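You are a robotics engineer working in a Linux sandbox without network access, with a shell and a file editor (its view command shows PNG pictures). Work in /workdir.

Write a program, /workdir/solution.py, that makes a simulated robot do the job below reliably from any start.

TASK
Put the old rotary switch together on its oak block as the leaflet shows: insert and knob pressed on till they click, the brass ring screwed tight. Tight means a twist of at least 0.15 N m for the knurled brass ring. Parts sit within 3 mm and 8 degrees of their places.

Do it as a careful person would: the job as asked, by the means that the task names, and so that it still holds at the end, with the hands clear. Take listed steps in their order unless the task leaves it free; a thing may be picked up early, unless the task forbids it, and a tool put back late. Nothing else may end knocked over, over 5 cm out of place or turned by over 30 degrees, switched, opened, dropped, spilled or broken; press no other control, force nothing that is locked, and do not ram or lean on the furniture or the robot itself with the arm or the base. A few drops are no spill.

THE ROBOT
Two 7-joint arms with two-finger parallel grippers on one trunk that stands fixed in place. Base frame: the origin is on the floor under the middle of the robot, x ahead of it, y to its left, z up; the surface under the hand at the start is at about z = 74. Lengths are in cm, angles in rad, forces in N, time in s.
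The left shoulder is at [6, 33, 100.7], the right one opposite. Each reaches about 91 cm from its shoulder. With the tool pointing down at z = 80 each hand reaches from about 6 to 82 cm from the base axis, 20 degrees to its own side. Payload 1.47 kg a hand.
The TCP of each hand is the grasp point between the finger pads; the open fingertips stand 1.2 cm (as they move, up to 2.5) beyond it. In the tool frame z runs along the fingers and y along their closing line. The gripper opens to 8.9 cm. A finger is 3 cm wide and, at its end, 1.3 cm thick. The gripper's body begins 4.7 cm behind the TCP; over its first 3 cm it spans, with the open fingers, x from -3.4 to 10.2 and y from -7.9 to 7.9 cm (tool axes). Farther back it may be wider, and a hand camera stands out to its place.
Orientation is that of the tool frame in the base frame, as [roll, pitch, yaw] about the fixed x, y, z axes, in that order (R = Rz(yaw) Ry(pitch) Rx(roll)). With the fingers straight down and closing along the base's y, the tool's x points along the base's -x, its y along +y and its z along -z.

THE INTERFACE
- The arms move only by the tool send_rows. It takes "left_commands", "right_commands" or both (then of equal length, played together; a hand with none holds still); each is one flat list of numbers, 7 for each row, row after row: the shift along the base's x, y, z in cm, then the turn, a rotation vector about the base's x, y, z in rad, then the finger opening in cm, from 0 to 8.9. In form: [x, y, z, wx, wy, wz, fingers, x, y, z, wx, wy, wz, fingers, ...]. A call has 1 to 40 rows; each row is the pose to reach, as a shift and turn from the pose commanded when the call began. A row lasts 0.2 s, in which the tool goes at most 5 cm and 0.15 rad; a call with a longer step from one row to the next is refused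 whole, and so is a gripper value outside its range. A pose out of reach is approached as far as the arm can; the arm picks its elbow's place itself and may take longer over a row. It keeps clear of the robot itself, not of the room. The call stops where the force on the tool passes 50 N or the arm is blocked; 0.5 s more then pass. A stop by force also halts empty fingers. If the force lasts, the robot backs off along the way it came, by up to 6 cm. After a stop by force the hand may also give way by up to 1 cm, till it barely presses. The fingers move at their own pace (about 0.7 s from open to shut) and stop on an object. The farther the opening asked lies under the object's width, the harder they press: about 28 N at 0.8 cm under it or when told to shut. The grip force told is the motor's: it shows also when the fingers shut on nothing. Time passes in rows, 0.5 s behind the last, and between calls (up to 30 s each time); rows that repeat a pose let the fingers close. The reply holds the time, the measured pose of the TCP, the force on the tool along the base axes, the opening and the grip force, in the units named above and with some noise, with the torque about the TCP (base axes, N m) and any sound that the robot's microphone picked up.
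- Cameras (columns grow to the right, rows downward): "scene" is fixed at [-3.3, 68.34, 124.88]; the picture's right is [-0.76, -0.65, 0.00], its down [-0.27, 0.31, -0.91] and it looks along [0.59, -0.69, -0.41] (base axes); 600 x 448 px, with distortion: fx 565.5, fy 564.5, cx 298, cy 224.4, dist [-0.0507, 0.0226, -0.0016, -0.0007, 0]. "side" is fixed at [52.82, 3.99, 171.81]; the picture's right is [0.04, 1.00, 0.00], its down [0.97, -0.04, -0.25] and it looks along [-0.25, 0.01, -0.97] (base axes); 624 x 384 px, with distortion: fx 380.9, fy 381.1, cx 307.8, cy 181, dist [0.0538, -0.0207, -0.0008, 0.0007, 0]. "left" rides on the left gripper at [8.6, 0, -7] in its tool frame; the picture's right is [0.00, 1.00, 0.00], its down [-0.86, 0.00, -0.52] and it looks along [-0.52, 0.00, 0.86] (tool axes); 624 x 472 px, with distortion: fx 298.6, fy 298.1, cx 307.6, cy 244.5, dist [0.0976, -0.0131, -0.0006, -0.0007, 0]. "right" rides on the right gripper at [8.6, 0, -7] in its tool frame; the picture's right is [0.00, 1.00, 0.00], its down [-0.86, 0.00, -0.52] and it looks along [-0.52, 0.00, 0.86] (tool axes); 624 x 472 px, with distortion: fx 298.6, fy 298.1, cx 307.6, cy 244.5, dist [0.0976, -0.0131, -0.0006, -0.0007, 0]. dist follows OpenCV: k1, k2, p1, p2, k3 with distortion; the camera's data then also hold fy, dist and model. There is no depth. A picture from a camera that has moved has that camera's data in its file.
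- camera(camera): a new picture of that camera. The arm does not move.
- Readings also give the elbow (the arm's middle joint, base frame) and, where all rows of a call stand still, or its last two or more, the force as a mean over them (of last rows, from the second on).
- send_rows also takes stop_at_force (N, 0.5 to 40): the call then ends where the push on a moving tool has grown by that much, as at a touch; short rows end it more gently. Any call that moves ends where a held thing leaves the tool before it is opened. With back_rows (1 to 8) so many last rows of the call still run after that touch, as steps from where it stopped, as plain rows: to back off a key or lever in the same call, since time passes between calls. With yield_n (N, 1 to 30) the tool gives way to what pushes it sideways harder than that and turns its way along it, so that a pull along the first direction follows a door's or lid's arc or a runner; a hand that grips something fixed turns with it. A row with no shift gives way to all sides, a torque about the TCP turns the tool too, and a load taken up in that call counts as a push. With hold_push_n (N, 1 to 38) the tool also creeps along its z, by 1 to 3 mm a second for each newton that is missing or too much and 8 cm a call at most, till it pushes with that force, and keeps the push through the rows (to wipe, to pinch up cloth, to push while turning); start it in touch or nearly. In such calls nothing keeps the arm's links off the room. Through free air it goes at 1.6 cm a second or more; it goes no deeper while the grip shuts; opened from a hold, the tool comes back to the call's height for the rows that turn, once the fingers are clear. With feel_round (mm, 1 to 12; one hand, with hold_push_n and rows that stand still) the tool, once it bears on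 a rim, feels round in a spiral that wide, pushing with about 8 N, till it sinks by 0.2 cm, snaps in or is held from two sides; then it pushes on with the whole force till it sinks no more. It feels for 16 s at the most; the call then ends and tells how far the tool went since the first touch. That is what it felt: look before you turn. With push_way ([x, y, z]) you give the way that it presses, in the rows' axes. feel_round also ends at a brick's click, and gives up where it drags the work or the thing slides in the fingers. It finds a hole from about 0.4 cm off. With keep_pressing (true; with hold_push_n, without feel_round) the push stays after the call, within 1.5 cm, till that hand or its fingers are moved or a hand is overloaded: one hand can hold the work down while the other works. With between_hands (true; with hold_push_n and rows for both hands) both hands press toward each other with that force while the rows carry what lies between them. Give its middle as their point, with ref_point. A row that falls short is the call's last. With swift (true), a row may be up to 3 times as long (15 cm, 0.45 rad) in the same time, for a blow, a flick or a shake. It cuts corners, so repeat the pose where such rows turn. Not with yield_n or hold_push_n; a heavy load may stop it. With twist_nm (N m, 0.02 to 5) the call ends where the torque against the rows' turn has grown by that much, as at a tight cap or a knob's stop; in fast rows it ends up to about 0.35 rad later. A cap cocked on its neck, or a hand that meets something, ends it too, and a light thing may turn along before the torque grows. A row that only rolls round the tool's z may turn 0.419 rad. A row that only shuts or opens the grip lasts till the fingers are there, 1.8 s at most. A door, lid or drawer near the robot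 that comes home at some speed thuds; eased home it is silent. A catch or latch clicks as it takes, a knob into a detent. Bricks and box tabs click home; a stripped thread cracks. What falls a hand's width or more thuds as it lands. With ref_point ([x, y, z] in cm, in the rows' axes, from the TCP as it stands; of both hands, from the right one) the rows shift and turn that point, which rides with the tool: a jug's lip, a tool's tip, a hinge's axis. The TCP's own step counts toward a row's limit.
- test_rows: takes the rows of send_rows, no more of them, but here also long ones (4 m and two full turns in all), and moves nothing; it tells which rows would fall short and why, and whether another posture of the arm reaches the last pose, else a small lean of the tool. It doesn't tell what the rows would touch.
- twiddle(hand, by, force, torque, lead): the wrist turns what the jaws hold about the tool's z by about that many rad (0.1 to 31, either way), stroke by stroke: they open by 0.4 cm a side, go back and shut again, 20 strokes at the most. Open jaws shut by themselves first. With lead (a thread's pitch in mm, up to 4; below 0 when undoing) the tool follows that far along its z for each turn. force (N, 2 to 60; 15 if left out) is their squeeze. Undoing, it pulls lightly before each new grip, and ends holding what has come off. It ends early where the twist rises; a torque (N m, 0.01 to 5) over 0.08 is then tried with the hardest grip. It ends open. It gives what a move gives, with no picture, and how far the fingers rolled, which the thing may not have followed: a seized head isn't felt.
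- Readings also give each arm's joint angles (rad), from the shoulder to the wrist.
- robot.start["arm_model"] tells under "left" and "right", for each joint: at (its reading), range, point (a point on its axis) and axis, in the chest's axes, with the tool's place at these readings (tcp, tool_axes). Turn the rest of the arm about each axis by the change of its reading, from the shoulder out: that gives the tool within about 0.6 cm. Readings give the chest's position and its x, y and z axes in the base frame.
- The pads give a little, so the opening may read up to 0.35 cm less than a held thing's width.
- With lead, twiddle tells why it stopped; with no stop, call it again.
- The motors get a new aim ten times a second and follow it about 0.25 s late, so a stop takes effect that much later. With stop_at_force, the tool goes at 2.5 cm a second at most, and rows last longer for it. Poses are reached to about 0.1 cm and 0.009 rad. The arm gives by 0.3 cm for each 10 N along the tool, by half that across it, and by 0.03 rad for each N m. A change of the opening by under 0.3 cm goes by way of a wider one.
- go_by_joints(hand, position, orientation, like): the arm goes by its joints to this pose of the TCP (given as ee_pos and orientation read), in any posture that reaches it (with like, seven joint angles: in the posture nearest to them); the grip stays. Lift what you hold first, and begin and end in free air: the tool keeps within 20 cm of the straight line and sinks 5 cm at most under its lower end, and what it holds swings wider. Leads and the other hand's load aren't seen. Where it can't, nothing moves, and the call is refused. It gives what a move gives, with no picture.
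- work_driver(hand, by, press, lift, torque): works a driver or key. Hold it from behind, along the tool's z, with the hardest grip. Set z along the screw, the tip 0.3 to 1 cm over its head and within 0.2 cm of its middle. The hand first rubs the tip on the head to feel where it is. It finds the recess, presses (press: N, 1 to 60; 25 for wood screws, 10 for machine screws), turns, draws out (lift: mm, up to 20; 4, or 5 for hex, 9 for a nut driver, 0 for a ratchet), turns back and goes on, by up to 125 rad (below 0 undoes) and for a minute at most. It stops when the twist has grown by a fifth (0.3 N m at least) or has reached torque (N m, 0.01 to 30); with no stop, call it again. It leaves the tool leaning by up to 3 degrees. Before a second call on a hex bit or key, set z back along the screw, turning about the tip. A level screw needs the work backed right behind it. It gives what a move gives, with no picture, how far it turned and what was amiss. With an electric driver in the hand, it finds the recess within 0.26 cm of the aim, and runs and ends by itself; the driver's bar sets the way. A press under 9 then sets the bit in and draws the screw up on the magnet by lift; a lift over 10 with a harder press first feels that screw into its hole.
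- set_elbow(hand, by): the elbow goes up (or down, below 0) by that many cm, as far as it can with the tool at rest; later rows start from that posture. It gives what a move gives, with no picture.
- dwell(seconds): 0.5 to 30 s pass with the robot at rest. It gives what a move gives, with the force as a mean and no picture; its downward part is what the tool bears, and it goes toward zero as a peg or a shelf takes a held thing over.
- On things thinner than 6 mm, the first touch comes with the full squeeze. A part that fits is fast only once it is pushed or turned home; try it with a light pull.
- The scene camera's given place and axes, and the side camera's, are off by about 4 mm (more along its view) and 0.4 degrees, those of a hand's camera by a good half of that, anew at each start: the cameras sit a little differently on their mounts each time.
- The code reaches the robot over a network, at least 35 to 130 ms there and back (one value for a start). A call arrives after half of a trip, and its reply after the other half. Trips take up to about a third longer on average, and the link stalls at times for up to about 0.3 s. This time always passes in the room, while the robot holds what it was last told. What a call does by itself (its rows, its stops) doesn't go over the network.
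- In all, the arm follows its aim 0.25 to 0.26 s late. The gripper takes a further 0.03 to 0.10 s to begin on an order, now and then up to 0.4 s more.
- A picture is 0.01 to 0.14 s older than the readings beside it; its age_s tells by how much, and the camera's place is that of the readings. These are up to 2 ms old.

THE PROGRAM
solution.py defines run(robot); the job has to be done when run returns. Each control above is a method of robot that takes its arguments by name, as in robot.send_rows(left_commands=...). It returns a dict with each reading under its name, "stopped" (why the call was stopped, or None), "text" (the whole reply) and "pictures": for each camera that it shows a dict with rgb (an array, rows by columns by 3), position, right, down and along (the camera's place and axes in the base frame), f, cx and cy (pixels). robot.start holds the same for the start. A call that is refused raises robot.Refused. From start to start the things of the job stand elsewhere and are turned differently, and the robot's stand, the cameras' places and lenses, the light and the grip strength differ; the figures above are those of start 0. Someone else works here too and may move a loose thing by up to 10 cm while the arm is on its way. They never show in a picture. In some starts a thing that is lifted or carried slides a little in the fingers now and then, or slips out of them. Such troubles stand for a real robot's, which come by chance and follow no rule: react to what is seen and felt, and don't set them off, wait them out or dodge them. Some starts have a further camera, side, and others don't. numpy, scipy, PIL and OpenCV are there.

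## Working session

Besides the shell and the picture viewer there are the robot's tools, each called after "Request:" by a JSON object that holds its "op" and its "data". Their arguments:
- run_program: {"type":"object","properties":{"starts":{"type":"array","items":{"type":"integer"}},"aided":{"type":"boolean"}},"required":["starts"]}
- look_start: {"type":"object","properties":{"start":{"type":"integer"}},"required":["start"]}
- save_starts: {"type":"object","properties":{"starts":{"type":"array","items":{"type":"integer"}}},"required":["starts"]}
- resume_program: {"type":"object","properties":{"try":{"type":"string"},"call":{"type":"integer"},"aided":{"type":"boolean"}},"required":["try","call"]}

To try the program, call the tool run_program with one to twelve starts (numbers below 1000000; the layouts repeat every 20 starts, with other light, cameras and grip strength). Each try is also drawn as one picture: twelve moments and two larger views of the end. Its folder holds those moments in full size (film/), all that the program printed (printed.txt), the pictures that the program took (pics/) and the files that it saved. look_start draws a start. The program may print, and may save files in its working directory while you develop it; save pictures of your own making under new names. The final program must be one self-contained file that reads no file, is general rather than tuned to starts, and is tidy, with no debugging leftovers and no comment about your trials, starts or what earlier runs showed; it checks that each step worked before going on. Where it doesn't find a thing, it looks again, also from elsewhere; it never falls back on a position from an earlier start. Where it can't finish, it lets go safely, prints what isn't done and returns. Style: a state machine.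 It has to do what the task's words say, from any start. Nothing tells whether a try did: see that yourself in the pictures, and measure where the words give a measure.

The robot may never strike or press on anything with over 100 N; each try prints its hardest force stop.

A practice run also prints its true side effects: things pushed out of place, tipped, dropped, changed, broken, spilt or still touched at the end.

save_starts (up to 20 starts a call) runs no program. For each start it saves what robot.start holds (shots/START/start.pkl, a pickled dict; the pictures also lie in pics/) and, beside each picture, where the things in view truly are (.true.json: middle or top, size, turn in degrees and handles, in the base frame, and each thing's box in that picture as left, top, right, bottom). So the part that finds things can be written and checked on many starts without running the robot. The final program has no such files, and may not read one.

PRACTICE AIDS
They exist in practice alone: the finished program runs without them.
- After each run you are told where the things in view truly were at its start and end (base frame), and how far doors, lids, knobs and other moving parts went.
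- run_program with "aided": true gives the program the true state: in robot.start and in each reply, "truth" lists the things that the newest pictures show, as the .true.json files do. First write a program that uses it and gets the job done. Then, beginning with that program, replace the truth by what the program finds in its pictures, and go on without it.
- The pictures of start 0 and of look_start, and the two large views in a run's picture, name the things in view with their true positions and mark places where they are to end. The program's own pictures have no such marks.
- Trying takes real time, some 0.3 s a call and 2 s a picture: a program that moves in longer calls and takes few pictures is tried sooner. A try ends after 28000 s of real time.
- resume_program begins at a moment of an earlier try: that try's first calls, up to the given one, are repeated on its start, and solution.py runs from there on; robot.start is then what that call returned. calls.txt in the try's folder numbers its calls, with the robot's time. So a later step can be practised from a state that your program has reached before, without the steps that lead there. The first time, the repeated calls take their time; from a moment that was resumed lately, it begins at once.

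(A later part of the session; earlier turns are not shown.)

```bash
cd /workdir && cat src/e_job.py
```

```text
# ---------------------------------------------------------------- the job

HOVER = 9.2
BACKED_OFF = Pose([0, 0, -8])
TRIES, VISITS = 14, 40

# The wrist's angle, the lean and the camera's distance for pictures from several sides.
ALL_ROUND = ((2.5, 0, 21), (1.5, 0.35, 21), (0.5, 0, 21), (1.2, -0.25, 21))
CLOSE_UP = ((-0.9, 0, 14), (2.2, 0, 14))

PITCH = 0.1
FREE_TURNS = 5.75
STROKE = 4.2
REQUIRED, TIGHT, FIRM = 0.15, 0.17, 0.28


class State(Enum):
    SURVEY = auto()
    LOCATE = auto()
    CALIBRATE = auto()
    GRASP = auto()
    REGRIP = auto()
    DRAG = auto()
    HAND_OVER = auto()
    SET_DOWN = auto()
    ALIGN = auto()
    SEAT = auto()
    INSPECT = auto()
    SCREW = auto()
    TIGHTEN = auto()
    PROVE = auto()
    STRAIGHTEN = auto()
    CHECK = auto()
    RECOVER = auto()
    STOP = auto()


class Job:
    """The state machine: each state is a method that does a step, checks it and returns the next state."""

    def __init__(self, robot):
        self.robot, self.scene, self.sounds = robot, Scene(), Counter()
        self.hands = [Hand(robot, name, self.scene, self.sounds) for name in ("left", "right")]
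        self.hand = None
        self.steps = ["insert", "cover", "ring", "screw", "knob", "check"]
        self.setbacks, self.visits, self.doubts = Counter(), Counter(), []
        self.held = None  # the part's pose in the fingers
        self.put_back = None  # the hand's lean at which the held part is to go back on the table
        self.astray = False  # the part may lie anyhow
        self.released = False  # the part was let go on the switch
        self.heading = None  # the block's yaw before the screwing
        self.flats = None  # the wrist's angle, less the block's yaw, at which the pads lie flat on the knurl
        self.turns, self.proofs = 0.0, []

    def run(self):
        state = State.SURVEY
        while state is not State.STOP and self.setbacks[self.step] < TRIES and self.visits[self.step, state] < VISITS:
            self.visits[self.step, state] += 1
            try:
                state = getattr(self, state.name.lower())()
            except (Setback, self.robot.Refused) as reason:
                print(f"{self.step}: {reason}")
                self.setbacks[self.step] += 1
                state = State.RECOVER
        self.let_go()
        left = self.doubts + self.steps
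        print("Not done: " + ", ".join(left) if left else "The switch is put together.")

    @property
    def step(self):
        return self.steps[0]

    @property
    def clicks(self):
        return self.sounds["snap"] - self.sounds["pop"]

    @property
    def block(self):
        return self.scene.bodies["block"]

    def advance(self):
        self.steps.pop(0)
        self.released = False
        return State.LOCATE if self.steps else State.STOP

    # -- finding things

    def survey(self):
        for hand in self.hands:
            self.take_stock(View(self.robot.start["pictures"][hand.name], hand, hand.pose, hand.opening))
        for hand in self.hands:
            hand.swing(hand.aim)  # draws the elbow in
            hand.travel(hand.parking)
            self.take_stock(hand.look())
        return State.LOCATE

    def take_stock(self, view):
        self.scene.note_table(view)
        for name in sorted(self.scene.missing):
            if name != self.step or not self.astray:
                self.scene.search(view, name)

    def use(self, hand):
        if self.hand not in (None, hand):
            self.hand.travel(self.hand.parking)
        self.hand = hand

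    def sight(self, name):
        """Measure a thing in a new picture, wherever it is in it."""
        view = self.hand.look()
        if not self.scene.search(view, name):
            self.scene.missing.add(name)
            raise Setback(f"the {name} is not in sight")
        return view

    def lookouts(self, name):
        """Hands and poses to look from: at the thing's last place first, then all over the table."""
        spots = [(40, 0), (40, -28), (40, 28), (58, -25), (58, 25), (28, 0)]
        if name in self.scene.bodies:
            spots.insert(0, self.scene.bodies[name].p[:2])
        for wrists in ((2.5, -2.5), (1.2, -1.2, 0.0)):
            for spot in (np.r_[spot, TABLE] for spot in spots):
                hands = sorted(self.hands, key=lambda hand: hand.distance(spot) - 15 * (hand is self.hand))
                for wrist in wrists:
                    poses = [(hand, hand.viewing(spot, wrist, 0, 44)) for hand in hands]
                    yield from [(hand, pose) for hand, pose in poses
                                if hand.reaches(pose) and self.scene.headroom(pose, hand.opening) > 1][:1]

    def look_round(self, spot, angles=ALL_ROUND):
        """Pictures of a spot from several sides."""
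        hand, views = self.hand, []
        hand.grip(8.9)
        for wrist, lean, distance in angles:
            poses = [hand.viewing(spot, side * wrist, lean, distance + back)
                     for side in (hand.side, -hand.side) for back in (0, 4)]
            poses = [pose for pose in poses if hand.reaches(pose) and self.scene.clearance(pose, hand.opening) > 1]
            if poses:
                hand.travel(poses[0])
                views.append(hand.look())
        return views

    def find(self, name):
        """Look for a missing thing from place to place; for a part, also examine the patches of its colour."""
        scene, lookouts, tried = self.scene, self.lookouts(name), []
        while name in scene.missing:
            hand, pose = next(lookouts, (None, None))
            if hand is None:
                self.setbacks[self.step] += TRIES // 2
                self.astray = False
                raise Setback(f"the {name} is nowhere to be seen")
            self.use(hand)
            hand.travel(pose)
            view = hand.look()
            self.take_stock(view)
            patches = scene.strays(view, name, scene.bodies.get(name, pose).p) if name in PARTS else []
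            for spot in (patch.place for patch in patches[:2]):
                if name in scene.missing and sum(np.linalg.norm(spot - other) < 3 for other in tried) < 2:
                    tried.append(spot)
                    self.use(max(self.hands, key=lambda hand: (self.within_reach(hand, spot), hand.calibrated)))
                    views = self.look_round(spot)
                    if len(views) > 1 and scene.search_anyhow(views, name, spot):
                        self.astray = False

    def within_reach(self, hand, p):
        return hand.reaches(hand.posed([*p[:2], CRUISE + 2], 0.0))

    def locate(self):
        """Make sure of the things for this step, and choose the hand."""
        if self.put_back is not None:
            return State.SET_DOWN
        needed = ["block"] + [self.step] * (self.step in PARTS and not self.released and not self.held)
        for name in needed:
            self.find(name)
        if not self.held:
            places = [self.scene.bodies[name].p for name in needed]
            coming = [self.block.p] + [pose.p for pose in self.scene.present.values()]
            self.use(max(self.hands, key=lambda hand: ([self.within_reach(hand, p) for p in reversed(places)],
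                                                       hand.calibrated, -max(map(hand.distance, coming)))))
        if not self.within_reach(self.hand, self.block.p):
            if not self.held and len(needed) == 1:
                raise Setback("the block is out of reach")
            self.put_back = 0.0 if self.held else None
            return State.SET_DOWN if self.held else State.GRASP
        if not self.hand.calibrated and not self.held:
            return State.CALIBRATE
        if self.step not in PARTS:
            return State[self.step.upper()]
        return State.INSPECT if self.released else State.ALIGN if self.held else State.GRASP

    def calibrate(self):
        """Find how the camera sits on the gripper, from pictures of the block taken from several sides."""
        hand, mount, views = self.hand, self.hand.mount, []
        for angles, spot in ((ALL_ROUND, [1.5, 0, 2]), (CLOSE_UP, [0, 0, 2])):
            for view in self.look_round(self.block(spot), angles):
                self.scene.search(view, "block")
                views.append(view)
        bodies, quality = fit(views, self.scene.stack, self.scene.present, 1.0, calibrate=True)
        if quality < 0.85:
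            hand.mount = mount
            self.scene.missing.add("block")
            raise Setback("the pictures of the block disagree")
        self.scene.bodies.update(bodies)
        hand.calibrated = True
        return State.LOCATE

    # -- moving the parts

    def best_pose(self, p, yaws, opening, but):
        """Of the tool poses with these yaws at a place, the one with room, a view of the tips and an easy wrist."""
        hand, scene = self.hand, self.scene

        def merit(pose):
            room = min(2.0, scene.clearance(pose, opening, but))
            sees = room > 0.1 and scene.in_sight(pose(hand.mount.p), pose([0, 0, 2.4]), but)
            return room + 2 * sees - 0.2 * abs(abs(hand.wrist(pose)) - 1.9)

        return hand.choose([pointing_down(p, yaw) for yaw in yaws], merit)

    def grasp_pose(self):
        part, body = PARTS[self.step], self.scene.bodies[self.step]
        keyed = {"insert": np.pi / 2 + np.linspace(-0.6, 0.6, 5), "knob": [0.0]}
        yaws = np.add.outer([body.yaw, body.yaw + np.pi], keyed.get(self.step, np.arange(0, np.pi, 0.2))).ravel()
        return self.best_pose(body.p + UP * (part.tip + fingertip(part.width)), yaws, part.width + 2, [self.step])

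    def grasp(self):
        hand, name, part, bodies = self.hand, self.step, PARTS[self.step], self.scene.bodies
        if bodies[name].tilt > 0.1 or not hand.reaches(hand.posed(bodies[name].p + 2.4 * UP, 0.0)):
            return State.REGRIP
        goal, expected = self.grasp_pose(), bodies[name]
        if self.scene.clearance(goal, part.width + 2, [name]) < 0.1:
            return State.REGRIP
        hand.grip(part.width + 2)
        hand.travel(goal.at_height(max(goal.p[2] + 6, CRUISE + 2)))
        for height in (hand.aim.p[2], max(goal.p[2] + 3, CRUISE - 3)):
            if height < hand.aim.p[2]:
                hand.move(goal.at_height(height))
            self.sight(name)
            shift, turn = bodies[name].p - expected.p, wrap(bodies[name].yaw - expected.yaw, np.pi) * part.keyed
            if np.linalg.norm(shift) > 1.5 or abs(turn) > 0.3:
                return State.GRASP
            goal, expected = pointing_down(goal.p + shift, goal.yaw + turn), bodies[name]
        if hand.move(goal, 0.5, stop_at_force=4):
            raise Setback("the fingers met something")
        hand.settle(goal, 0.1)
        self.scene.follow(hand.look(), name, span=0.4)
        hand.grip(part.width - 1.5)
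        if not hand.holds(part.width):
            raise Setback(f"the fingers did not close on the {name}")
        self.lift()
        return State.LOCATE

    def regrip(self):
        """Take a part that lies askew, hemmed in or at the end of the reach, in order to set it down better."""
        hand, name = self.hand, self.step
        for goal, width, lean in regrips(name, self.scene.bodies[name]):
            stages = ((goal, 1.2), (goal, 0), (goal.shifted(2 * UP), 1.2), (goal.at_height(CRUISE), 1.2))
            if all(self.scene.clearance(pose, width + play, [name]) > 0.1 for pose, play in stages) \
                    and hand.reaches(goal) and hand.reaches(goal.at_height(CRUISE)):
                break
        else:
            return State.DRAG
        hand.grip(width + 1.2)
        hand.travel(goal.at_height(CRUISE))
        hand.settle(goal.at_height(CRUISE), 0.1)
        if hand.move(goal, 0.4, stop_at_force=4) and hand.pose.p[2] > goal.p[2] + 0.3:
            raise Setback("the fingers met something")
        hand.grip(0)
        if not hand.holding:
            raise Setback(f"the fingers did not close on the {name}")
        self.put_back = lean
        self.lift()
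        return State.HAND_OVER if upturned_cover(name, self.scene.bodies[name]) and lean > 0.95 else State.SET_DOWN

    def drag(self):
        """Pull a part that cannot be taken away from the block, with the shut fingers on its top."""
        hand, name = self.hand, self.step
        cloud = self.scene.bodies[name](CLOUDS[name])
        away = self.block.R[:, 1] * np.sign(self.block.inverse()(cloud.mean(0))[1])
        top = np.r_[cloud.mean(0)[:2], cloud[:, 2].max() + fingertip(0)]
        goal = self.best_pose(top + 0.9 * away, self.block.yaw + np.arange(0, 2 * np.pi, np.pi / 4), 0, [name])
        if self.scene.gap_to_block(cloud) < 3 and self.scene.clearance(goal, 0, [name]) > -0.1:
            hand.grip(0)
            hand.travel(goal.at_height(CRUISE))
            if hand.move(goal.shifted(-0.7 * UP), 0.2, stop_at_force=3):
                hand.move(hand.aim.shifted(4 * away), 0.3)
        raise Setback(f"there was no room to take the {name}")

    def lift(self):
        hand = self.hand
        self.held = hand.pose.inverse() @ self.scene.bodies[self.step]
        self.scene.lose(self.step)
        hand.rise(hand.aim.p[2] + 1.5, 0.5)
        hand.rise(CRUISE)

    def measure_held(self, view):
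        """Measure the part in the fingers, where it may have slid down."""
        name, tool, best = self.step, view.tool, 0.4
        if not self.hand.holds(PARTS[name].width):
            raise Setback(f"the {name} has left the fingers")
        guesses = [tool @ self.held.shifted([0, -self.held.p[1], slide]) for slide in (0, 0.4, 0.8, 1.2)]
        for guess in guesses:
            bodies, quality = fit([view], [name], {name: guess}, 0.25, IN_HAND, tool.R)
            if quality > best + 0.03:
                best, self.held = quality, tool.inverse() @ bodies[name]

    def carrying(self, foot, yaw):
        """The tool pose with this yaw that brings the held part's foot to a place."""
        tool = pointing_down([0, 0, 0], yaw)
        return tool.shifted(foot - tool(self.held.p))

    def set_down(self):
        """Put the held part on a free spot of the table, if possible in the middle where both hands reach."""
        hand, name, scene, lean = self.hand, self.step, self.scene, self.put_back
        hanging = -(pointing_down([0, 0, 0], 0, lean) @ self.held)(CLOUDS[name])[:, 2].min()
        height = TABLE + max(hanging, reach_down(hand.opening, lean) + 0.2)
        poses = [hand.posed([x, y, height], wrist, lean)
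                 for x in range(34, 56, 4) for y in range(-32, 33, 4) for wrist in (-2.0, -1.3, 1.3, 2.0)]
        goal = hand.choose(poses, lambda pose: min(5, scene.clearance(pose, 8.9), scene.clearance(pose, 0))
                           - 0.3 * max(0, abs(pose.p[1]) - 12) - 0.1 * abs(pose.p[0] - 45)
                           - 0.02 * np.linalg.norm(pose.p - hand.aim.p))
        hand.travel(goal.at_height(CRUISE))
        hand.move(goal.shifted(2.5 * UP))
        hand.move(goal.shifted(-0.4 * UP), 0.2, stop_at_force=3)
        if hand.pose.p[2] > goal.p[2] + 1.8:
            raise Setback(f"found no footing for the {name}")
        scene.bodies[name] = hand.pose @ self.held
        self.held, self.put_back, self.astray = None, None, True
        hand.grip(hand.opening + 2)
        hand.rise(CRUISE)
        return State.LOCATE

    def hand_over(self):
        """Hold the cover out level, so that the other hand can take it by its dome and stand it up."""
        giver, part = self.hand, PARTS["cover"]
        taker = idle = next(hand for hand in self.hands if hand is not giver)
        poses = [pointing_down([x, y * giver.side, z], -1.8 * giver.side, -1.4)
                 for z in (CRUISE + 1, CRUISE + 6) for x in (40, 44, 36) for y in (4, 8, 0)]
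        giver.travel(giver.choose(poses, lambda pose: min(
            1.5, *(self.scene.clearance(pose @ Pose(share * BACKED_OFF.p), 8.9) for share in (0, 0.5, 1)))))
        body = giver.pose @ self.held
        across, down = giver.pose.R[:, 1], -body.R[:, 2]
        y = np.cross(down, across) / np.linalg.norm(np.cross(down, across))
        poses = [Pose(body(UP * fingertip(part.width)), np.c_[np.cross(side, down), side, down]) for side in (y, -y)]
        goal = taker.choose(poses, lambda pose: -abs(taker.wrist(pose)))
        try:
            taker.grip(8.9)
            taker.travel(pointing_down((goal @ BACKED_OFF).p, goal.yaw))
            taker.move(goal @ BACKED_OFF)
            if taker.move(goal, 0.4, stop_at_force=4):
                raise Setback("the fingers met something")
            taker.grip(0)
            if not taker.holds(part.width):
                raise Setback("the other hand did not close on the cover")
            self.hand, self.held, self.put_back, idle = taker, taker.pose.inverse() @ body, 0.0, giver
        finally:
            idle.grip(8.9)
            idle.move(idle.aim @ BACKED_OFF, 1.0)
            idle.travel(idle.parking)
        taker.move(pointing_down(taker.aim.p, taker.aim.yaw))
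        return State.SET_DOWN

    def turn_to_fit(self):
        return wrap(self.block.yaw - (self.hand.pose @ self.held).yaw, np.pi) * PARTS[self.step].keyed

    def align(self):
        """Bring the part just over its place, measuring it and the block in the same pictures."""
        hand, part, axis = self.hand, PARTS[self.step], self.block.p
        yaws = hand.pose.yaw + self.turn_to_fit() + np.arange(0, 2 * np.pi, np.pi if part.keyed else 0.2)
        yaw = self.best_pose(axis + UP * (part.rest + self.held.p[2]), yaws, part.width + 1.5, self.scene.stack).yaw
        hand.travel(self.carrying(axis + UP * HOVER, yaw))
        hand.move(self.carrying(axis + UP * min(HOVER, part.entry + 3), yaw))
        for within in (0.3, 0.06):
            view = hand.look()
            self.measure_held(view)
            if not self.scene.search(view, "block", {self.step: hand.pose @ self.held}):
                self.scene.missing.add("block")
                self.put_back = 0.0
                raise Setback("the block is not under the hand")
            if np.linalg.norm(self.block.p - axis) > 1.5:
                return State.LOCATE
            goal = self.carrying(self.block.p + UP * (part.entry + 0.5), hand.pose.yaw + self.turn_to_fit())
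            hand.move(goal, 1.5)
            hand.settle(goal, within)
        return State.SEAT

    def seat(self):
        """Lower the part till it bears, nudging it past lead-ins, and press a keyed one till it clicks."""
        hand, name, part = self.hand, self.step, PARTS[self.step]
        home, snaps = hand.aim.at_height(TABLE + part.rest + self.held.p[2]), self.sounds["snap"]
        for _ in range(3):
            touched = hand.move(home.shifted(-0.5 * UP), 0.15, stop_at_force=4)
            if not touched or hand.pose.p[2] < home.p[2] + 0.4:
                break
            hand.move(hand.aim.shifted(-0.4 * UP), 0.07)
            if hand.push > 4:
                break
        if name == "ring" and not touched:
            self.held, self.put_back = self.held @ RING_TURNED_OVER, 0.0
            raise Setback("the ring slides over its thread, so it is upside down")
        if hand.pose.p[2] > home.p[2] + 0.4 or not touched:
            raise Setback(f"the {name} did not go on")
        for _ in range(8 * part.keyed):
            if self.sounds["snap"] == snaps and hand.push < 15:
                hand.move(hand.aim.shifted(-0.15 * UP), 0.1)
        if part.keyed and self.sounds["snap"] == snaps:
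            raise Setback(f"the {name} did not click")
        hand.grip(part.width + 1.6)
        self.held, self.released = None, True
        self.scene.put_on(name, part.rest)
        return State.INSPECT

    def inspect(self):
        """See that the part sits where it should; if one picture leaves a doubt, look from all sides."""
        name, part, scene = self.step, PARTS[self.step], self.scene
        self.hand.rise(CRUISE + 1)
        scene.put_on(name, part.rest)
        if not (scene.search_stack(self.sight("block"), name) and scene.sits(name, part.rest)):
            scene.lose(name)
            self.astray = True
            self.find(name)
        if scene.sits(name, part.rest):
            scene.put_on(name, part.rest)
            return self.advance()
        print(f"{name}: it does not sit in its place")
        if name == "ring" and scene.sits(name, part.seat):
            scene.bodies[name] = scene.bodies[name] @ RING_TURNED_OVER
        self.released = False
        return State.LOCATE

    # -- the ring

    def grip_ring(self, wrist):
        """Close the fingers round the ring, clear of the cover, with the wrist at this angle."""
        hand, scene, ring = self.hand, self.scene, PARTS["ring"]
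        height = TABLE + ring.seat + 0.45 + fingertip(ring.width)
        scene.put_on("ring", max(ring.seat, ring.rest - PITCH * self.turns))
        if hand.asked != ring.width + 1.3:
            hand.grip(ring.width + 1.3)
        if np.linalg.norm(self.block.at_height(height).p - hand.aim.p) < 1:
            hand.roll(wrist - hand.wrist(hand.aim))
        else:
            hand.travel(hand.posed(self.block.at_height(CRUISE).p, wrist))
            self.sight("block")
            if np.linalg.norm((self.block.p - hand.aim.p)[:2]) > 1:
                raise Setback("the block has moved")
            if hand.move(hand.posed(self.block.at_height(height).p, wrist), 0.5, stop_at_force=4):
                raise Setback("the fingers met something")
        if not scene.follow(hand.look(), "block"):
            raise Setback("the ring is not between the fingers")
        goal = hand.posed(self.block.at_height(height).p, wrist)
        hand.move(goal)
        hand.settle(goal, 0.1)
        hand.grip(0)
        if not hand.holds(ring.width):
            raise Setback("the fingers did not close on the ring")

    def screw(self):
        """Run the ring down by one long, light stroke, stopping short of its seat so that the block does not turn."""
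        hand = self.hand
        if self.heading is None:
            self.heading = self.block.yaw
        if self.turns > FREE_TURNS - 0.1:
            return State.TIGHTEN
        self.grip_ring(STROKE / 2)
        try:
            hand.roll(-min(STROKE, (FREE_TURNS - self.turns) * 2 * np.pi), 0.35, hold_push_n=3, twist_nm=0.1)
        finally:
            self.turns += (STROKE / 2 - hand.wrist(hand.pose)) / (2 * np.pi)
        hand.grip(PARTS["ring"].width + 1.3)
        return State.SCREW

    def release_ring(self):
        self.hand.press(1)
        self.hand.grip(PARTS["ring"].width + 1.3)
        self.hand.rise(CRUISE)
        self.sight("block")

    def tighten(self):
        """One slow stroke up to a firm twist, pushing down hard so that the block stays put."""
        hand, twists, push = self.hand, [0.0], 22
        self.grip_ring(STROKE / 2)
        hand.press(push)
        while len(twists) < 32 and np.mean(twists[-2:]) < FIRM and sum(twist > TIGHT for twist in twists) < 5:
            hand.roll(-0.1, 0.06, hold_push_n=push)
            twists.append(hand.twist)
        self.turns += 0.5
        self.release_ring()
        self.flats = hand.wrist(hand.pose) + 0.08 - self.block.yaw
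        if len(twists) == 32:
            raise Setback("the ring still turns freely")
        return State.PROVE

    def prove(self):
        """Under a hard push the fingers slide onto the cover and rub on it. So measure the twist under a light one."""
        hand, twists, push = self.hand, [0.0, 0.0], (10, 7, 5)[len(self.proofs) % 3]
        clear = TABLE + PARTS["ring"].seat + fingertip(PARTS["ring"].width) + 0.1
        self.grip_ring(wrap(self.flats + self.block.yaw))
        hand.press(push)
        while len(twists) < 10 and sorted(twists)[-2] < TIGHT:
            hand.roll(-0.04, hold_push_n=push)
            if hand.pose.p[2] < clear:
                break
            twists.append(hand.twist)
        self.release_ring()
        self.proofs.append(np.mean(sorted(twists)[-2:]))
        if max(self.proofs) < TIGHT and len(self.proofs) < 6:
            return State.PROVE if len(self.proofs) % 3 else State.TIGHTEN
        if max(self.proofs) < REQUIRED:
            self.doubts.append(f"the ring's twist (only {max(self.proofs):.2f} N m was felt)")
        return State.STRAIGHTEN

    def straighten(self):
        """Screwing drags the block round: turn it back by the tight ring, with too little twist to undo that."""
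        turn = wrap(self.heading - self.block.yaw)
        if not 0.25 < turn < 1.5 or self.visits[self.step, State.STRAIGHTEN] > 3:
            return self.advance()
        self.grip_ring(wrap(self.flats + self.block.yaw))
        self.hand.roll(turn, 0.04, twist_nm=0.1)
        self.release_ring()
        return State.STRAIGHTEN

    # -- the clicks

    def press_on(self, height, opening):
        """Press the fingertips on the switch at this height over the table, across the knob's wing."""
        hand = self.hand
        hand.grip(opening)
        yaws = hand.bearing(self.block.p) + np.arange(0.5, 2 * np.pi, 0.5)
        hand.travel(self.best_pose(self.block.p + UP * 14, yaws, opening, ()))
        self.sight("block")
        place = self.block.p + UP * (height + fingertip(opening))
        goal = self.best_pose(place, self.block.yaw + np.array([0, np.pi]), opening, self.scene.stack)
        hand.travel(goal.at_height(CRUISE + 1))
        hand.settle(goal.at_height(CRUISE + 1), 0.12)
        if hand.move(goal.shifted(-0.7 * UP), 0.25, stop_at_force=4):
            hand.move(hand.aim.shifted(-0.3 * UP), 0.1)
        hand.move(hand.aim.shifted(UP), 0.3)
        hand.rise(CRUISE + 1)

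    def check(self):
        """Work on the ring or the knob can spring the insert from its pins: press it home again by the cover."""
        self.press_on(PARTS["ring"].seat, PARTS["ring"].width + 1.1)
        if self.clicks < 2 and self.setbacks[self.step]:
            self.press_on(PARTS["knob"].seat + 2.5, 0)
        if self.clicks < 2:
            self.setbacks[self.step] += TRIES // 4
            raise Setback("a part was heard to come loose and has not clicked again")
        return self.advance()

    # -- when things go wrong

    def back_off(self):
        """Get back into free air, with the part if it is still in the fingers."""
        hand = self.hand
        if self.held and not hand.holding:
            self.scene.bodies[self.step] = hand.pose @ self.held
            self.held, self.put_back, self.astray = None, None, True
        if not self.held:
            hand.grip(hand.opening + 1.5)
        hand.rise(CRUISE + 1)

    def recover(self):
        """Trust a loose part's place no longer, and take a fresh grip on a held one that keeps failing."""
        if self.hand is None:
            return State.SURVEY
        self.back_off()
        if self.held and self.put_back is None and self.setbacks[self.step] % 3 == 2:
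            self.put_back = 0.0
        if self.step in PARTS and not self.released and self.step not in self.scene.missing:
            self.scene.lose(self.step)
            self.astray = True
        return State.LOCATE

    def let_go(self):
        """Put down what is held and take the hand away."""
        for _ in range(3 if self.hand else 0):
            try:
                self.back_off()
                if self.held:
                    self.put_back = self.put_back or 0.0
                    self.set_down()
                self.hand.travel(self.hand.parking)
                return
            except (Setback, self.robot.Refused) as reason:
                print(f"letting go: {reason}")


def run(robot):
    Job(robot).run()
```

```bash
cd /workdir && cat src/c_scene.py src/d_hand.py
```

```text
# ---------------------------------------------------------------- what is known of the table

TALLEST = 27.5
HALF_WIDTH = 55.0
LEAN_BACK = np.array([0.4, 0.0, 0.0])


def turn_to_holes(view, insert):
    """Turn the insert so that its holes lie on dark spots in white, with the brass terminals between them."""
    holes, terminals = box((-1.51, 1.51), (0,), (1.58,)), box((-0.27, 0.27), (-1.55, 1.55), (1.9,))
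    beside = box((-1.42, 1.42), (-0.52, 0.52), (1.58,))

    def likeness(pose):
        dark, white, brass = (view.sample(pose(points), {"insert": pose}) for points in (holes, beside, terminals))
        return np.nan_to_num(white[0] - dark[0] + 2 * (brass[2] - dark[2]), nan=-np.inf)

    return max((upright(insert.p, yaw) for yaw in np.arange(0, np.pi, 0.05)), key=likeness)


def lacks_hole(view, bodies):
    """Whether the place of the bare block's dark hole shows plain wood, as when the block is seen wrong way round."""
    hole_, wood = (view.sample(bodies["block"](points), bodies)[0]
                   for points in (box((-0.15, 0.15), (-0.15, 0.15), (2,)), box((-1, 0, 1), (-1.6, 1.6), (2,))))
    return hole_ > 0.4 * wood


class Scene:
    """Where the things were last seen, which of them are on the block, and where the table is bare."""

    def __init__(self):
        self.bodies, self.stack, self.missing = {}, ["block"], set(SHAPES)
        self.bare = np.zeros(GRID.shape[:2], bool)
        self.room = np.zeros(self.bare.shape, np.float32)
        self.ends = np.array([-HALF_WIDTH, HALF_WIDTH])

    @property
    def present(self):
        return {name: pose for name, pose in self.bodies.items() if name not in self.missing or name in self.stack}

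    def on_axis(self, height):
        return self.bodies["block"].shifted(UP * height)

    def sits(self, name, height):
        """Whether a part was measured upright at this height, where nothing but the switch can hold it."""
        return abs(self.bodies[name].p[2] - TABLE - height) < 0.22 and self.bodies[name].tilt < 0.1

    def lose(self, name):
        self.missing.add(name)
        self.stack = [other for other in self.stack if other != name]

    def put_on(self, name, height):
        self.bodies[name] = self.on_axis(height)
        self.missing.discard(name)
        self.stack += [name] * (name not in self.stack)

    def note_table(self, view):
        """Extend the map of the distance to anything tall or unseen; small islands on the table are low things."""
        self.bare |= view.plan(0) == COLOUR["table"]
        near_edge = GRID[..., 0] < 30
        blocked = cv2.morphologyEx((~self.bare & ~near_edge).astype(np.uint8), cv2.MORPH_OPEN, disc(5.5 / CELL))
        blocked |= cv2.dilate(blocked, disc(1.5 / CELL)) & ~self.bare
        outside, inside = (cv2.distanceTransform(area, cv2.DIST_L2, 5) for area in (1 - blocked, blocked))
        self.room = (outside - inside) * CELL
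        across = GRID[0, self.bare[abs(GRID[:, 0, 0] - 45) < 13].mean(0) > 0.3, 1]
        self.ends = np.clip([across.min(initial=0) - 2, across.max(initial=0) + 2], -HALF_WIDTH, HALF_WIDTH)

    def room_at(self, points):
        cells = np.clip(np.round((points[..., :2] - CORNER) / CELL).astype(int), 0, np.array(self.bare.shape) - 1)
        return self.room[cells[..., 0], cells[..., 1]]

    def headroom(self, tool, opening):
        """The hand's distance from tall things and walls. The leaflet leans back, so there is more room higher up."""
        balls = hand_balls(opening)
        centres, radii = tool(balls[:, :3]), balls[:, 3]
        heights = centres[:, 2] - TABLE
        beside = self.room_at(centres - np.outer(heights, LEAN_BACK))
        walls = ((centres[:, 1:2] - self.ends) * (1, -1)).min(1)
        return float((np.minimum(np.maximum(beside, heights - TALLEST), walls) - radii).min())

    def clearance(self, tool, opening, but=()):
        """The hand's distance from tall things and from the block and the parts."""
        balls = hand_balls(opening)
        gaps = [(piece.distance((pose.inverse() @ tool)(balls[:, :3])) - balls[:, 3]).min()
                for name, pose in self.present.items() if name not in but for piece in SHAPES[name] if piece.solid]
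        return min([self.headroom(tool, opening) - 1, *gaps])

    def in_sight(self, eye, point, but):
        screens = [(SHAPES[name], pose) for name, pose in self.present.items() if name not in but]
        return not screened(eye, point[None], screens)[0]

    def group(self, name):
        return self.stack if name == "block" else [name]

    def judge(self, view, name, guess, span, freedom=None):
        """Fit a thing from a guess and rate the result by its edges and its colours."""
        names = self.group(name)
        rough = name == "block" and not view.hand.calibrated
        freedom = freedom or (ROUGHLY_LEVEL if rough else LEVEL)
        bodies, quality = fit([view], names, {**self.present, **guess}, span, freedom)
        if name == "insert" and quality > 0.5:
            bodies[name] = turn_to_holes(view, bodies[name])
            bodies, quality = fit([view], names, bodies, 0.15, freedom)
        if list(guess) == ["block"] and lacks_hole(view, bodies):
            quality /= 2
        score = float(min(quality, view.agreement(names, bodies) + 0.1))
        sunk = UP * (TABLE - bodies[name].p[2]) * rough
        return score, {n: bodies[n].shifted(sunk) for n in names}

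    def accept(self, name, results, least=0.55):
        score, bodies = max(results, key=lambda result: result[0], default=(0.0, {}))
        if score > least:
            self.bodies.update(bodies)
            self.missing.discard(name)
        return score > least

    def fits_near(self, view, name, span=0.7, carried=()):
        """Rated fits of a thing near its last place."""
        results = []
        for turn in (0, -0.1, 0.1) if name == "block" else (0,):
            motion = about(self.bodies[name].p, UP * turn)
            guess = dict(carried, **{n: motion @ self.bodies[n] for n in self.group(name)})
            results.append(self.judge(view, name, guess, span))
            if results[-1][0] > 0.8:
                break
        return results

    def fits_anywhere(self, view, name, carried=()):
        """Good fits of a thing that stands on the table, from all over the picture."""
        group, yaws, turns = {name: Pose()}, [0.0], [0.0]
        if name == "block":
            middle = upright([-4.2, 0, 0])
            group = {n: middle @ self.bodies[name].inverse() @ self.bodies[n] for n in self.stack[1:]}
            group, yaws, turns = {name: middle, **group}, np.arange(0, np.pi, 0.1), [0, np.pi]
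        elif name == "knob":
            yaws, turns = np.arange(0, np.pi, 0.26), [0, -0.5, 0.5]
        results = []
        for x, y, yaw in candidates(view.plan(1.0 if name == "ring" else 1.7), group, yaws):
            for turn in turns:
                guess = {n: upright([x, y, TABLE], yaw + turn) @ pose for n, pose in group.items()}
                results.append(self.judge(view, name, dict(carried, **guess), 1.0))
            if max(score for score, _ in results) > 0.85:
                break
        if name != "block" and "block" not in self.missing:
            results = [result for result in results if self.gap_to_block([result[1][name].p + UP]) > 0.5]
        return [result for result in results if result[0] > 0.7]

    def follow(self, view, name, span=0.7):
        """Measure a thing near its last place. Returns whether it is there."""
        return self.accept(name, self.fits_near(view, name, span))

    def search(self, view, name, carried=()):
        """Measure a thing near its last place, or else wherever it stands. Returns whether it was found."""
        results = [] if name in self.missing else self.fits_near(view, name, carried=carried)
        if all(score < 0.8 for score, _ in results):
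            results += self.fits_anywhere(view, name, carried)
        return self.accept(name, results)

    def gap_to_block(self, points):
        local = self.bodies["block"].inverse()(points)
        return min(piece.distance(local).min() for piece in SHAPES["block"] if piece.solid)

    def search_stack(self, view, name):
        """Look for a part on the switch's axis, between its entry and its rest. Returns whether it is there."""
        heights = np.linspace(PARTS[name].seat, PARTS[name].entry, 5)
        results = [self.judge(view, name, {name: self.on_axis(height)}, 0.4, STACKED) for height in heights]
        return self.accept(name, results, 0.6)

    def strays(self, view, name, near):
        """The patches on the table that may be a part lying anyhow; the nearer and the fitter in size, the earlier."""
        size = ConvexHull(CLOUDS[name]).area / 5
        others = {other: pose for other, pose in self.present.items() if other != name}
        patches = [patch for patch in view.patches(name, others) if 0.25 < patch.area / size < 2.5
                   and self.room_at(patch.place) > 0 and patch.place[0] > 18
                   and self.ends[0] < patch.place[1] < self.ends[1]]
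        return sorted(patches, key=lambda patch: abs(np.log(patch.area / size))
                      + np.log(3 + np.linalg.norm((patch.place - near)[:2])))

    def search_anyhow(self, views, name, spot):
        """Look for a part near a spot in any attitude, in pictures from several sides. Returns whether it is there."""
        patches = [patch for view in views for patch in self.strays(view, name, spot)[:1]
                   if np.linalg.norm(patch.place - spot) < 8]
        results = []
        for guess in attitudes(name, patches) if len(patches) > 1 else ():
            if name == "ring" and guess.tilt > np.pi / 2:
                guess = guess @ RING_TURNED_OVER
            bodies, quality = fit(views, [name], {**self.present, name: guess}, 0.4, FREE)
            colour = np.sort([view.agreement([name], bodies) for view in views])[-2:].mean()
            pose = bodies[name]
            cloud = pose(CLOUDS[name])
            low = cloud[:, 2].min() - TABLE
            if min(low, self.gap_to_block(cloud)) < -0.5 or low > 0.6 and self.gap_to_block(cloud - UP * low) > 0.5:
                continue
            if name == "ring" and name in self.bodies and pose.R[:, 2] @ self.bodies[name].R[:, 2] < -0.7:
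                pose = pose @ RING_TURNED_OVER
            if pose.tilt < 0.1:
                pose = upright([*pose.p[:2], TABLE if low < 0.6 else pose.p[2]], pose.yaw)
            results.append((min(quality, float(colour) + 0.15), {name: pose}))
        return self.accept(name, results, 0.7)


# ---------------------------------------------------------------- the arms

CRUISE = TABLE + 12
ABOVE_ALL = TABLE + 31
WRIST_RANGE = 2.85
GIVE = np.array([0.015, 0.015, 0.03])


class Setback(Exception):
    """A step did not go as planned."""


class Hand:
    """One arm with its gripper and camera. The aim is the commanded pose, which the readings show with some play."""

    def __init__(self, robot, name, scene, sounds):
        self.robot, self.name, self.scene, self.sounds, self.reading = robot, name, scene, sounds, robot.start
        self.side = 1 if name == "left" else -1
        self.model = robot.start["arm_model"][name]
        self.chest = Pose(robot.start["chest position"], np.transpose(robot.start["chest axes"]))
        self.limits = np.array(self.model["range"]) + np.outer([0.1, 0.1, 0.1, 0.04, 0, 0, 0.1], (1, -1))
        self.limits[4:6] = (-1.6, 1.6), (0.15, 2.6)  # keep the wrist from flipping
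        self.shoulder = self.chest(self.model["point"][0])
        self.aim, self.asked = self.pose, min(8.9, self.opening)
        picture = robot.start["pictures"][name]
        axes = Rotation.from_matrix(np.c_[picture["right"], picture["down"], picture["along"]]).as_matrix()
        self.mount, self.calibrated = self.pose.inverse() @ Pose(picture["position"], axes), False
        self.refused = []

    def read(self, what):
        return np.array(self.reading[f"{self.name}_{what}"], float)

    @property
    def pose(self):
        return Pose(self.read("ee_pos"), Rotation.from_euler("xyz", self.read("orientation")).as_matrix())

    @property
    def opening(self):
        return float(self.read("opening"))

    @property
    def push(self):
        return float(self.read("contact_force")[2])

    @property
    def twist(self):
        return float(self.read("wrist_torque")[2])

    @property
    def holding(self):
        return self.opening > self.asked + 0.6

    def holds(self, width):
        return self.holding and abs(self.opening - width) < 0.4

    def distance(self, p):
        return float(np.linalg.norm((p - self.shoulder)[:2]))

    def bearing(self, p):
        return float(np.arctan2(p[1] - self.shoulder[1], p[0] - self.shoulder[0]))

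    def wrist(self, pose):
        """The last joint's angle for a pose: 0 with the camera facing back from beyond the hand."""
        return wrap(pose.yaw - self.bearing(pose.p) - np.pi)

    def posed(self, p, wrist, lean=0.0):
        return pointing_down(p, self.bearing(p) + np.pi + wrist, lean)

    def viewing(self, spot, wrist, lean, distance):
        """The pose whose camera has a spot in the middle of its picture."""
        pose = self.posed(spot, wrist, lean)
        return pose.shifted(spot - pose(self.mount([0, 0, distance])))

    @property
    def parking(self):
        return self.posed([*self.shoulder[:2] + (20, 6 * self.side), ABOVE_ALL], 0.0)

    def forward(self, joints):
        """The tool's pose and the elbow's place at these joint angles."""
        links = [self.chest]
        for point, axis, turn in zip(self.model["point"], self.model["axis"], joints - self.model["at"]):
            links.append(links[-1] @ about(point, np.multiply(axis, turn)))
        tool = Pose(self.model["tcp"], np.transpose(self.model["tool_axes"]))
        return links[-1] @ tool, links[3](self.model["point"][3])

    def posture(self, pose):
        """Joint angles for a pose with the elbow up and, for the walls' sake, inside the shoulder; and their error."""
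        def miss(joints):
            tool, elbow = self.forward(joints)
            outward = np.logaddexp(0, self.side * (elbow[1] - self.shoulder[1]) + 2)
            return np.r_[tool.p - pose.p, 30 * rotvec(tool.R @ pose.R.T), 0.1 * joints[2], 0.03 * outward]

        guess = [-self.side * self.bearing(pose.p), 0.4, 0, 1.8, 0, 0.95, self.side * self.wrist(pose)]
        found = least_squares(miss, guess, method="lm", ftol=1e-3, max_nfev=160)
        return found.x, abs(found.fun[:6]).max() + abs(found.x - np.clip(found.x, *self.limits.T)).max()

    def reaches(self, pose):
        """Whether the arm can take this pose, clear of itself and of the other hand where that one parks."""
        joint, camera = pose([0, 0, -24.7]), pose(self.mount.p)
        stretch = np.hypot(self.distance(joint) - 7.6, joint[2] - self.shoulder[2])
        other = self.parking.p[:2] * (1, -1)
        return (stretch < 62 and self.distance(joint) > 17 and self.distance(camera) > 13
                and min(np.linalg.norm(point[:2] - other) for point in (pose.p, joint)) > 19
                and abs(self.wrist(pose)) < WRIST_RANGE
                and all(np.linalg.norm((camera - bad(self.mount.p))[:2]) > 3 for bad in self.refused)
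                and self.posture(pose)[1] < 0.03)

    def choose(self, poses, merit):
        """The pose of most merit among those that the arm reaches, also from above."""
        for pose in sorted(poses, key=merit, reverse=True):
            if self.reaches(pose) and self.reaches(pose.at_height(max(pose.p[2], CRUISE + 2))):
                return pose
        raise Setback("out of reach")

    def look(self):
        return View(self.robot.camera(camera=self.name)["pictures"][self.name], self, self.pose, self.opening)

    def note(self, reply):
        """Take in a reply. Returns whether a stop came that was asked for; any other stop is a setback."""
        self.reading, stop = reply, reply["stopped"]
        for line in reply["text"].splitlines():
            if line.startswith("heard"):
                self.sounds.update(re.findall(r"[a-z]+", line))
        if stop:
            self.aim = self.pose.shifted(-GIVE * self.read("contact_force"))
            if "asked" not in stop:
                raise Setback(stop)
        return bool(stop)

    def send(self, rows, **options):
        """Play rows of a shift and a turn each. Returns whether a touch or a twist ended them early."""
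        flat = [float(value) for row in rows for value in (*row, self.asked)]
        if self.note(self.robot.send_rows(**{self.name + "_commands": flat}, **options)):
            return True
        aim = Pose(self.aim.p + rows[-1][:3], rot(rows[-1][3:]) @ self.aim.R)
        gap = self.pose.p - GIVE * self.read("contact_force") - aim.p
        share = 1.0 if "hold_push_n" in options or np.linalg.norm(gap) > 0.6 else 0.4
        self.aim = Pose(aim.p + share * gap, rot(share * rotvec(self.pose.R @ aim.R.T)) @ aim.R)
        return False

    def move(self, goal, step=3.0, **options):
        """A short straight move."""
        whole = np.r_[goal.p - self.aim.p, rotvec(goal.R @ self.aim.R.T)]
        count = min(int(max(np.linalg.norm(whole[:3]) / step, np.linalg.norm(whole[3:]) / 0.13)) + 1, 38)
        return self.send([whole * min(1, k / count) for k in range(1, count + 3)], **options)

    def rise(self, z, step=3.0):
        if self.aim.p[2] < z - 0.3:
            self.move(self.aim.at_height(z), step)

    def roll(self, angle, step=0.4, **options):
        count = int(abs(angle) / step) + 1
        return self.send([np.r_[0, 0, 0, UP * angle * min(1, k / count)] for k in range(1, count + 3)], **options)

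    def press(self, force):
        self.send([np.zeros(6)] * 5, hold_push_n=force)

    def settle(self, goal, within):
        """The arm lands a little differently each time: ask for the pose until it is near enough."""
        for _ in range(8):
            if np.linalg.norm((goal.p - self.pose.p)[:2]) < within:
                break
            self.move(goal)

    def grip(self, opening):
        self.asked = float(np.clip(opening, 0, 8.9))
        self.send([np.zeros(6)] * 2)

    def stations(self, corners, spacing):
        """Poses at most this far apart along corners that are given as (x, y, z, wrist, lean)."""
        poses = []
        for a, b in zip(corners, corners[1:]):
            count = int(np.ceil(np.linalg.norm((b - a) * (1, 1, 1, 6, 25)) / spacing))
            poses += [self.posed(c[:3], *c[3:]) for c in np.linspace(a, b, count + 1)[1:]]
        return poses

    def travel(self, goal):
        """Go up, across and down on the lowest clear way, barely leaning; the wrist turns under way, first or last."""
        joint = self.side * self.read("joint angles")[6]
        ways = []
        for level in np.linspace(CRUISE, ABOVE_ALL, 4):
            start, end = (pose.at_height(max(pose.p[2], level)) for pose in (self.aim, goal))
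            first = np.r_[start.p, joint + wrap(self.wrist(start) - joint), start.lean]
            last = np.r_[end.p, self.wrist(end), end.lean]
            a, b = (np.r_[corner[:4], corner[4] * (abs(corner[4]) < 0.38)] for corner in (first, last))
            ways += [[first, a, *via, b, last] for via in ([], [np.r_[a[:3], b[3:]]], [np.r_[b[:3], a[3:]]])]
        ways.sort(key=lambda way: -min([2.5] + [self.scene.headroom(at, self.opening) for at in self.stations(way, 2)]))
        way = next((way for way in ways if all(self.posture(at)[1] < 0.1 for at in self.stations(way, 13))), None)
        if way is None:
            raise Setback("out of reach")
        self.rise(way[0][2])
        try:
            for pose in self.stations(way, 13):
                self.swing(pose)
        except (Setback, self.robot.Refused):
            self.refused = self.refused[-3:] + [goal]
            raise
        if goal.p[2] < self.aim.p[2] - 0.3:
            self.move(goal)

    def swing(self, pose):
        self.note(self.robot.go_by_joints(hand=self.name, position=pose.p.tolist(), like=self.posture(pose)[0].tolist(),
                                          orientation=Rotation.from_matrix(pose.R).as_euler("xyz").tolist()))
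        self.aim = pose
```

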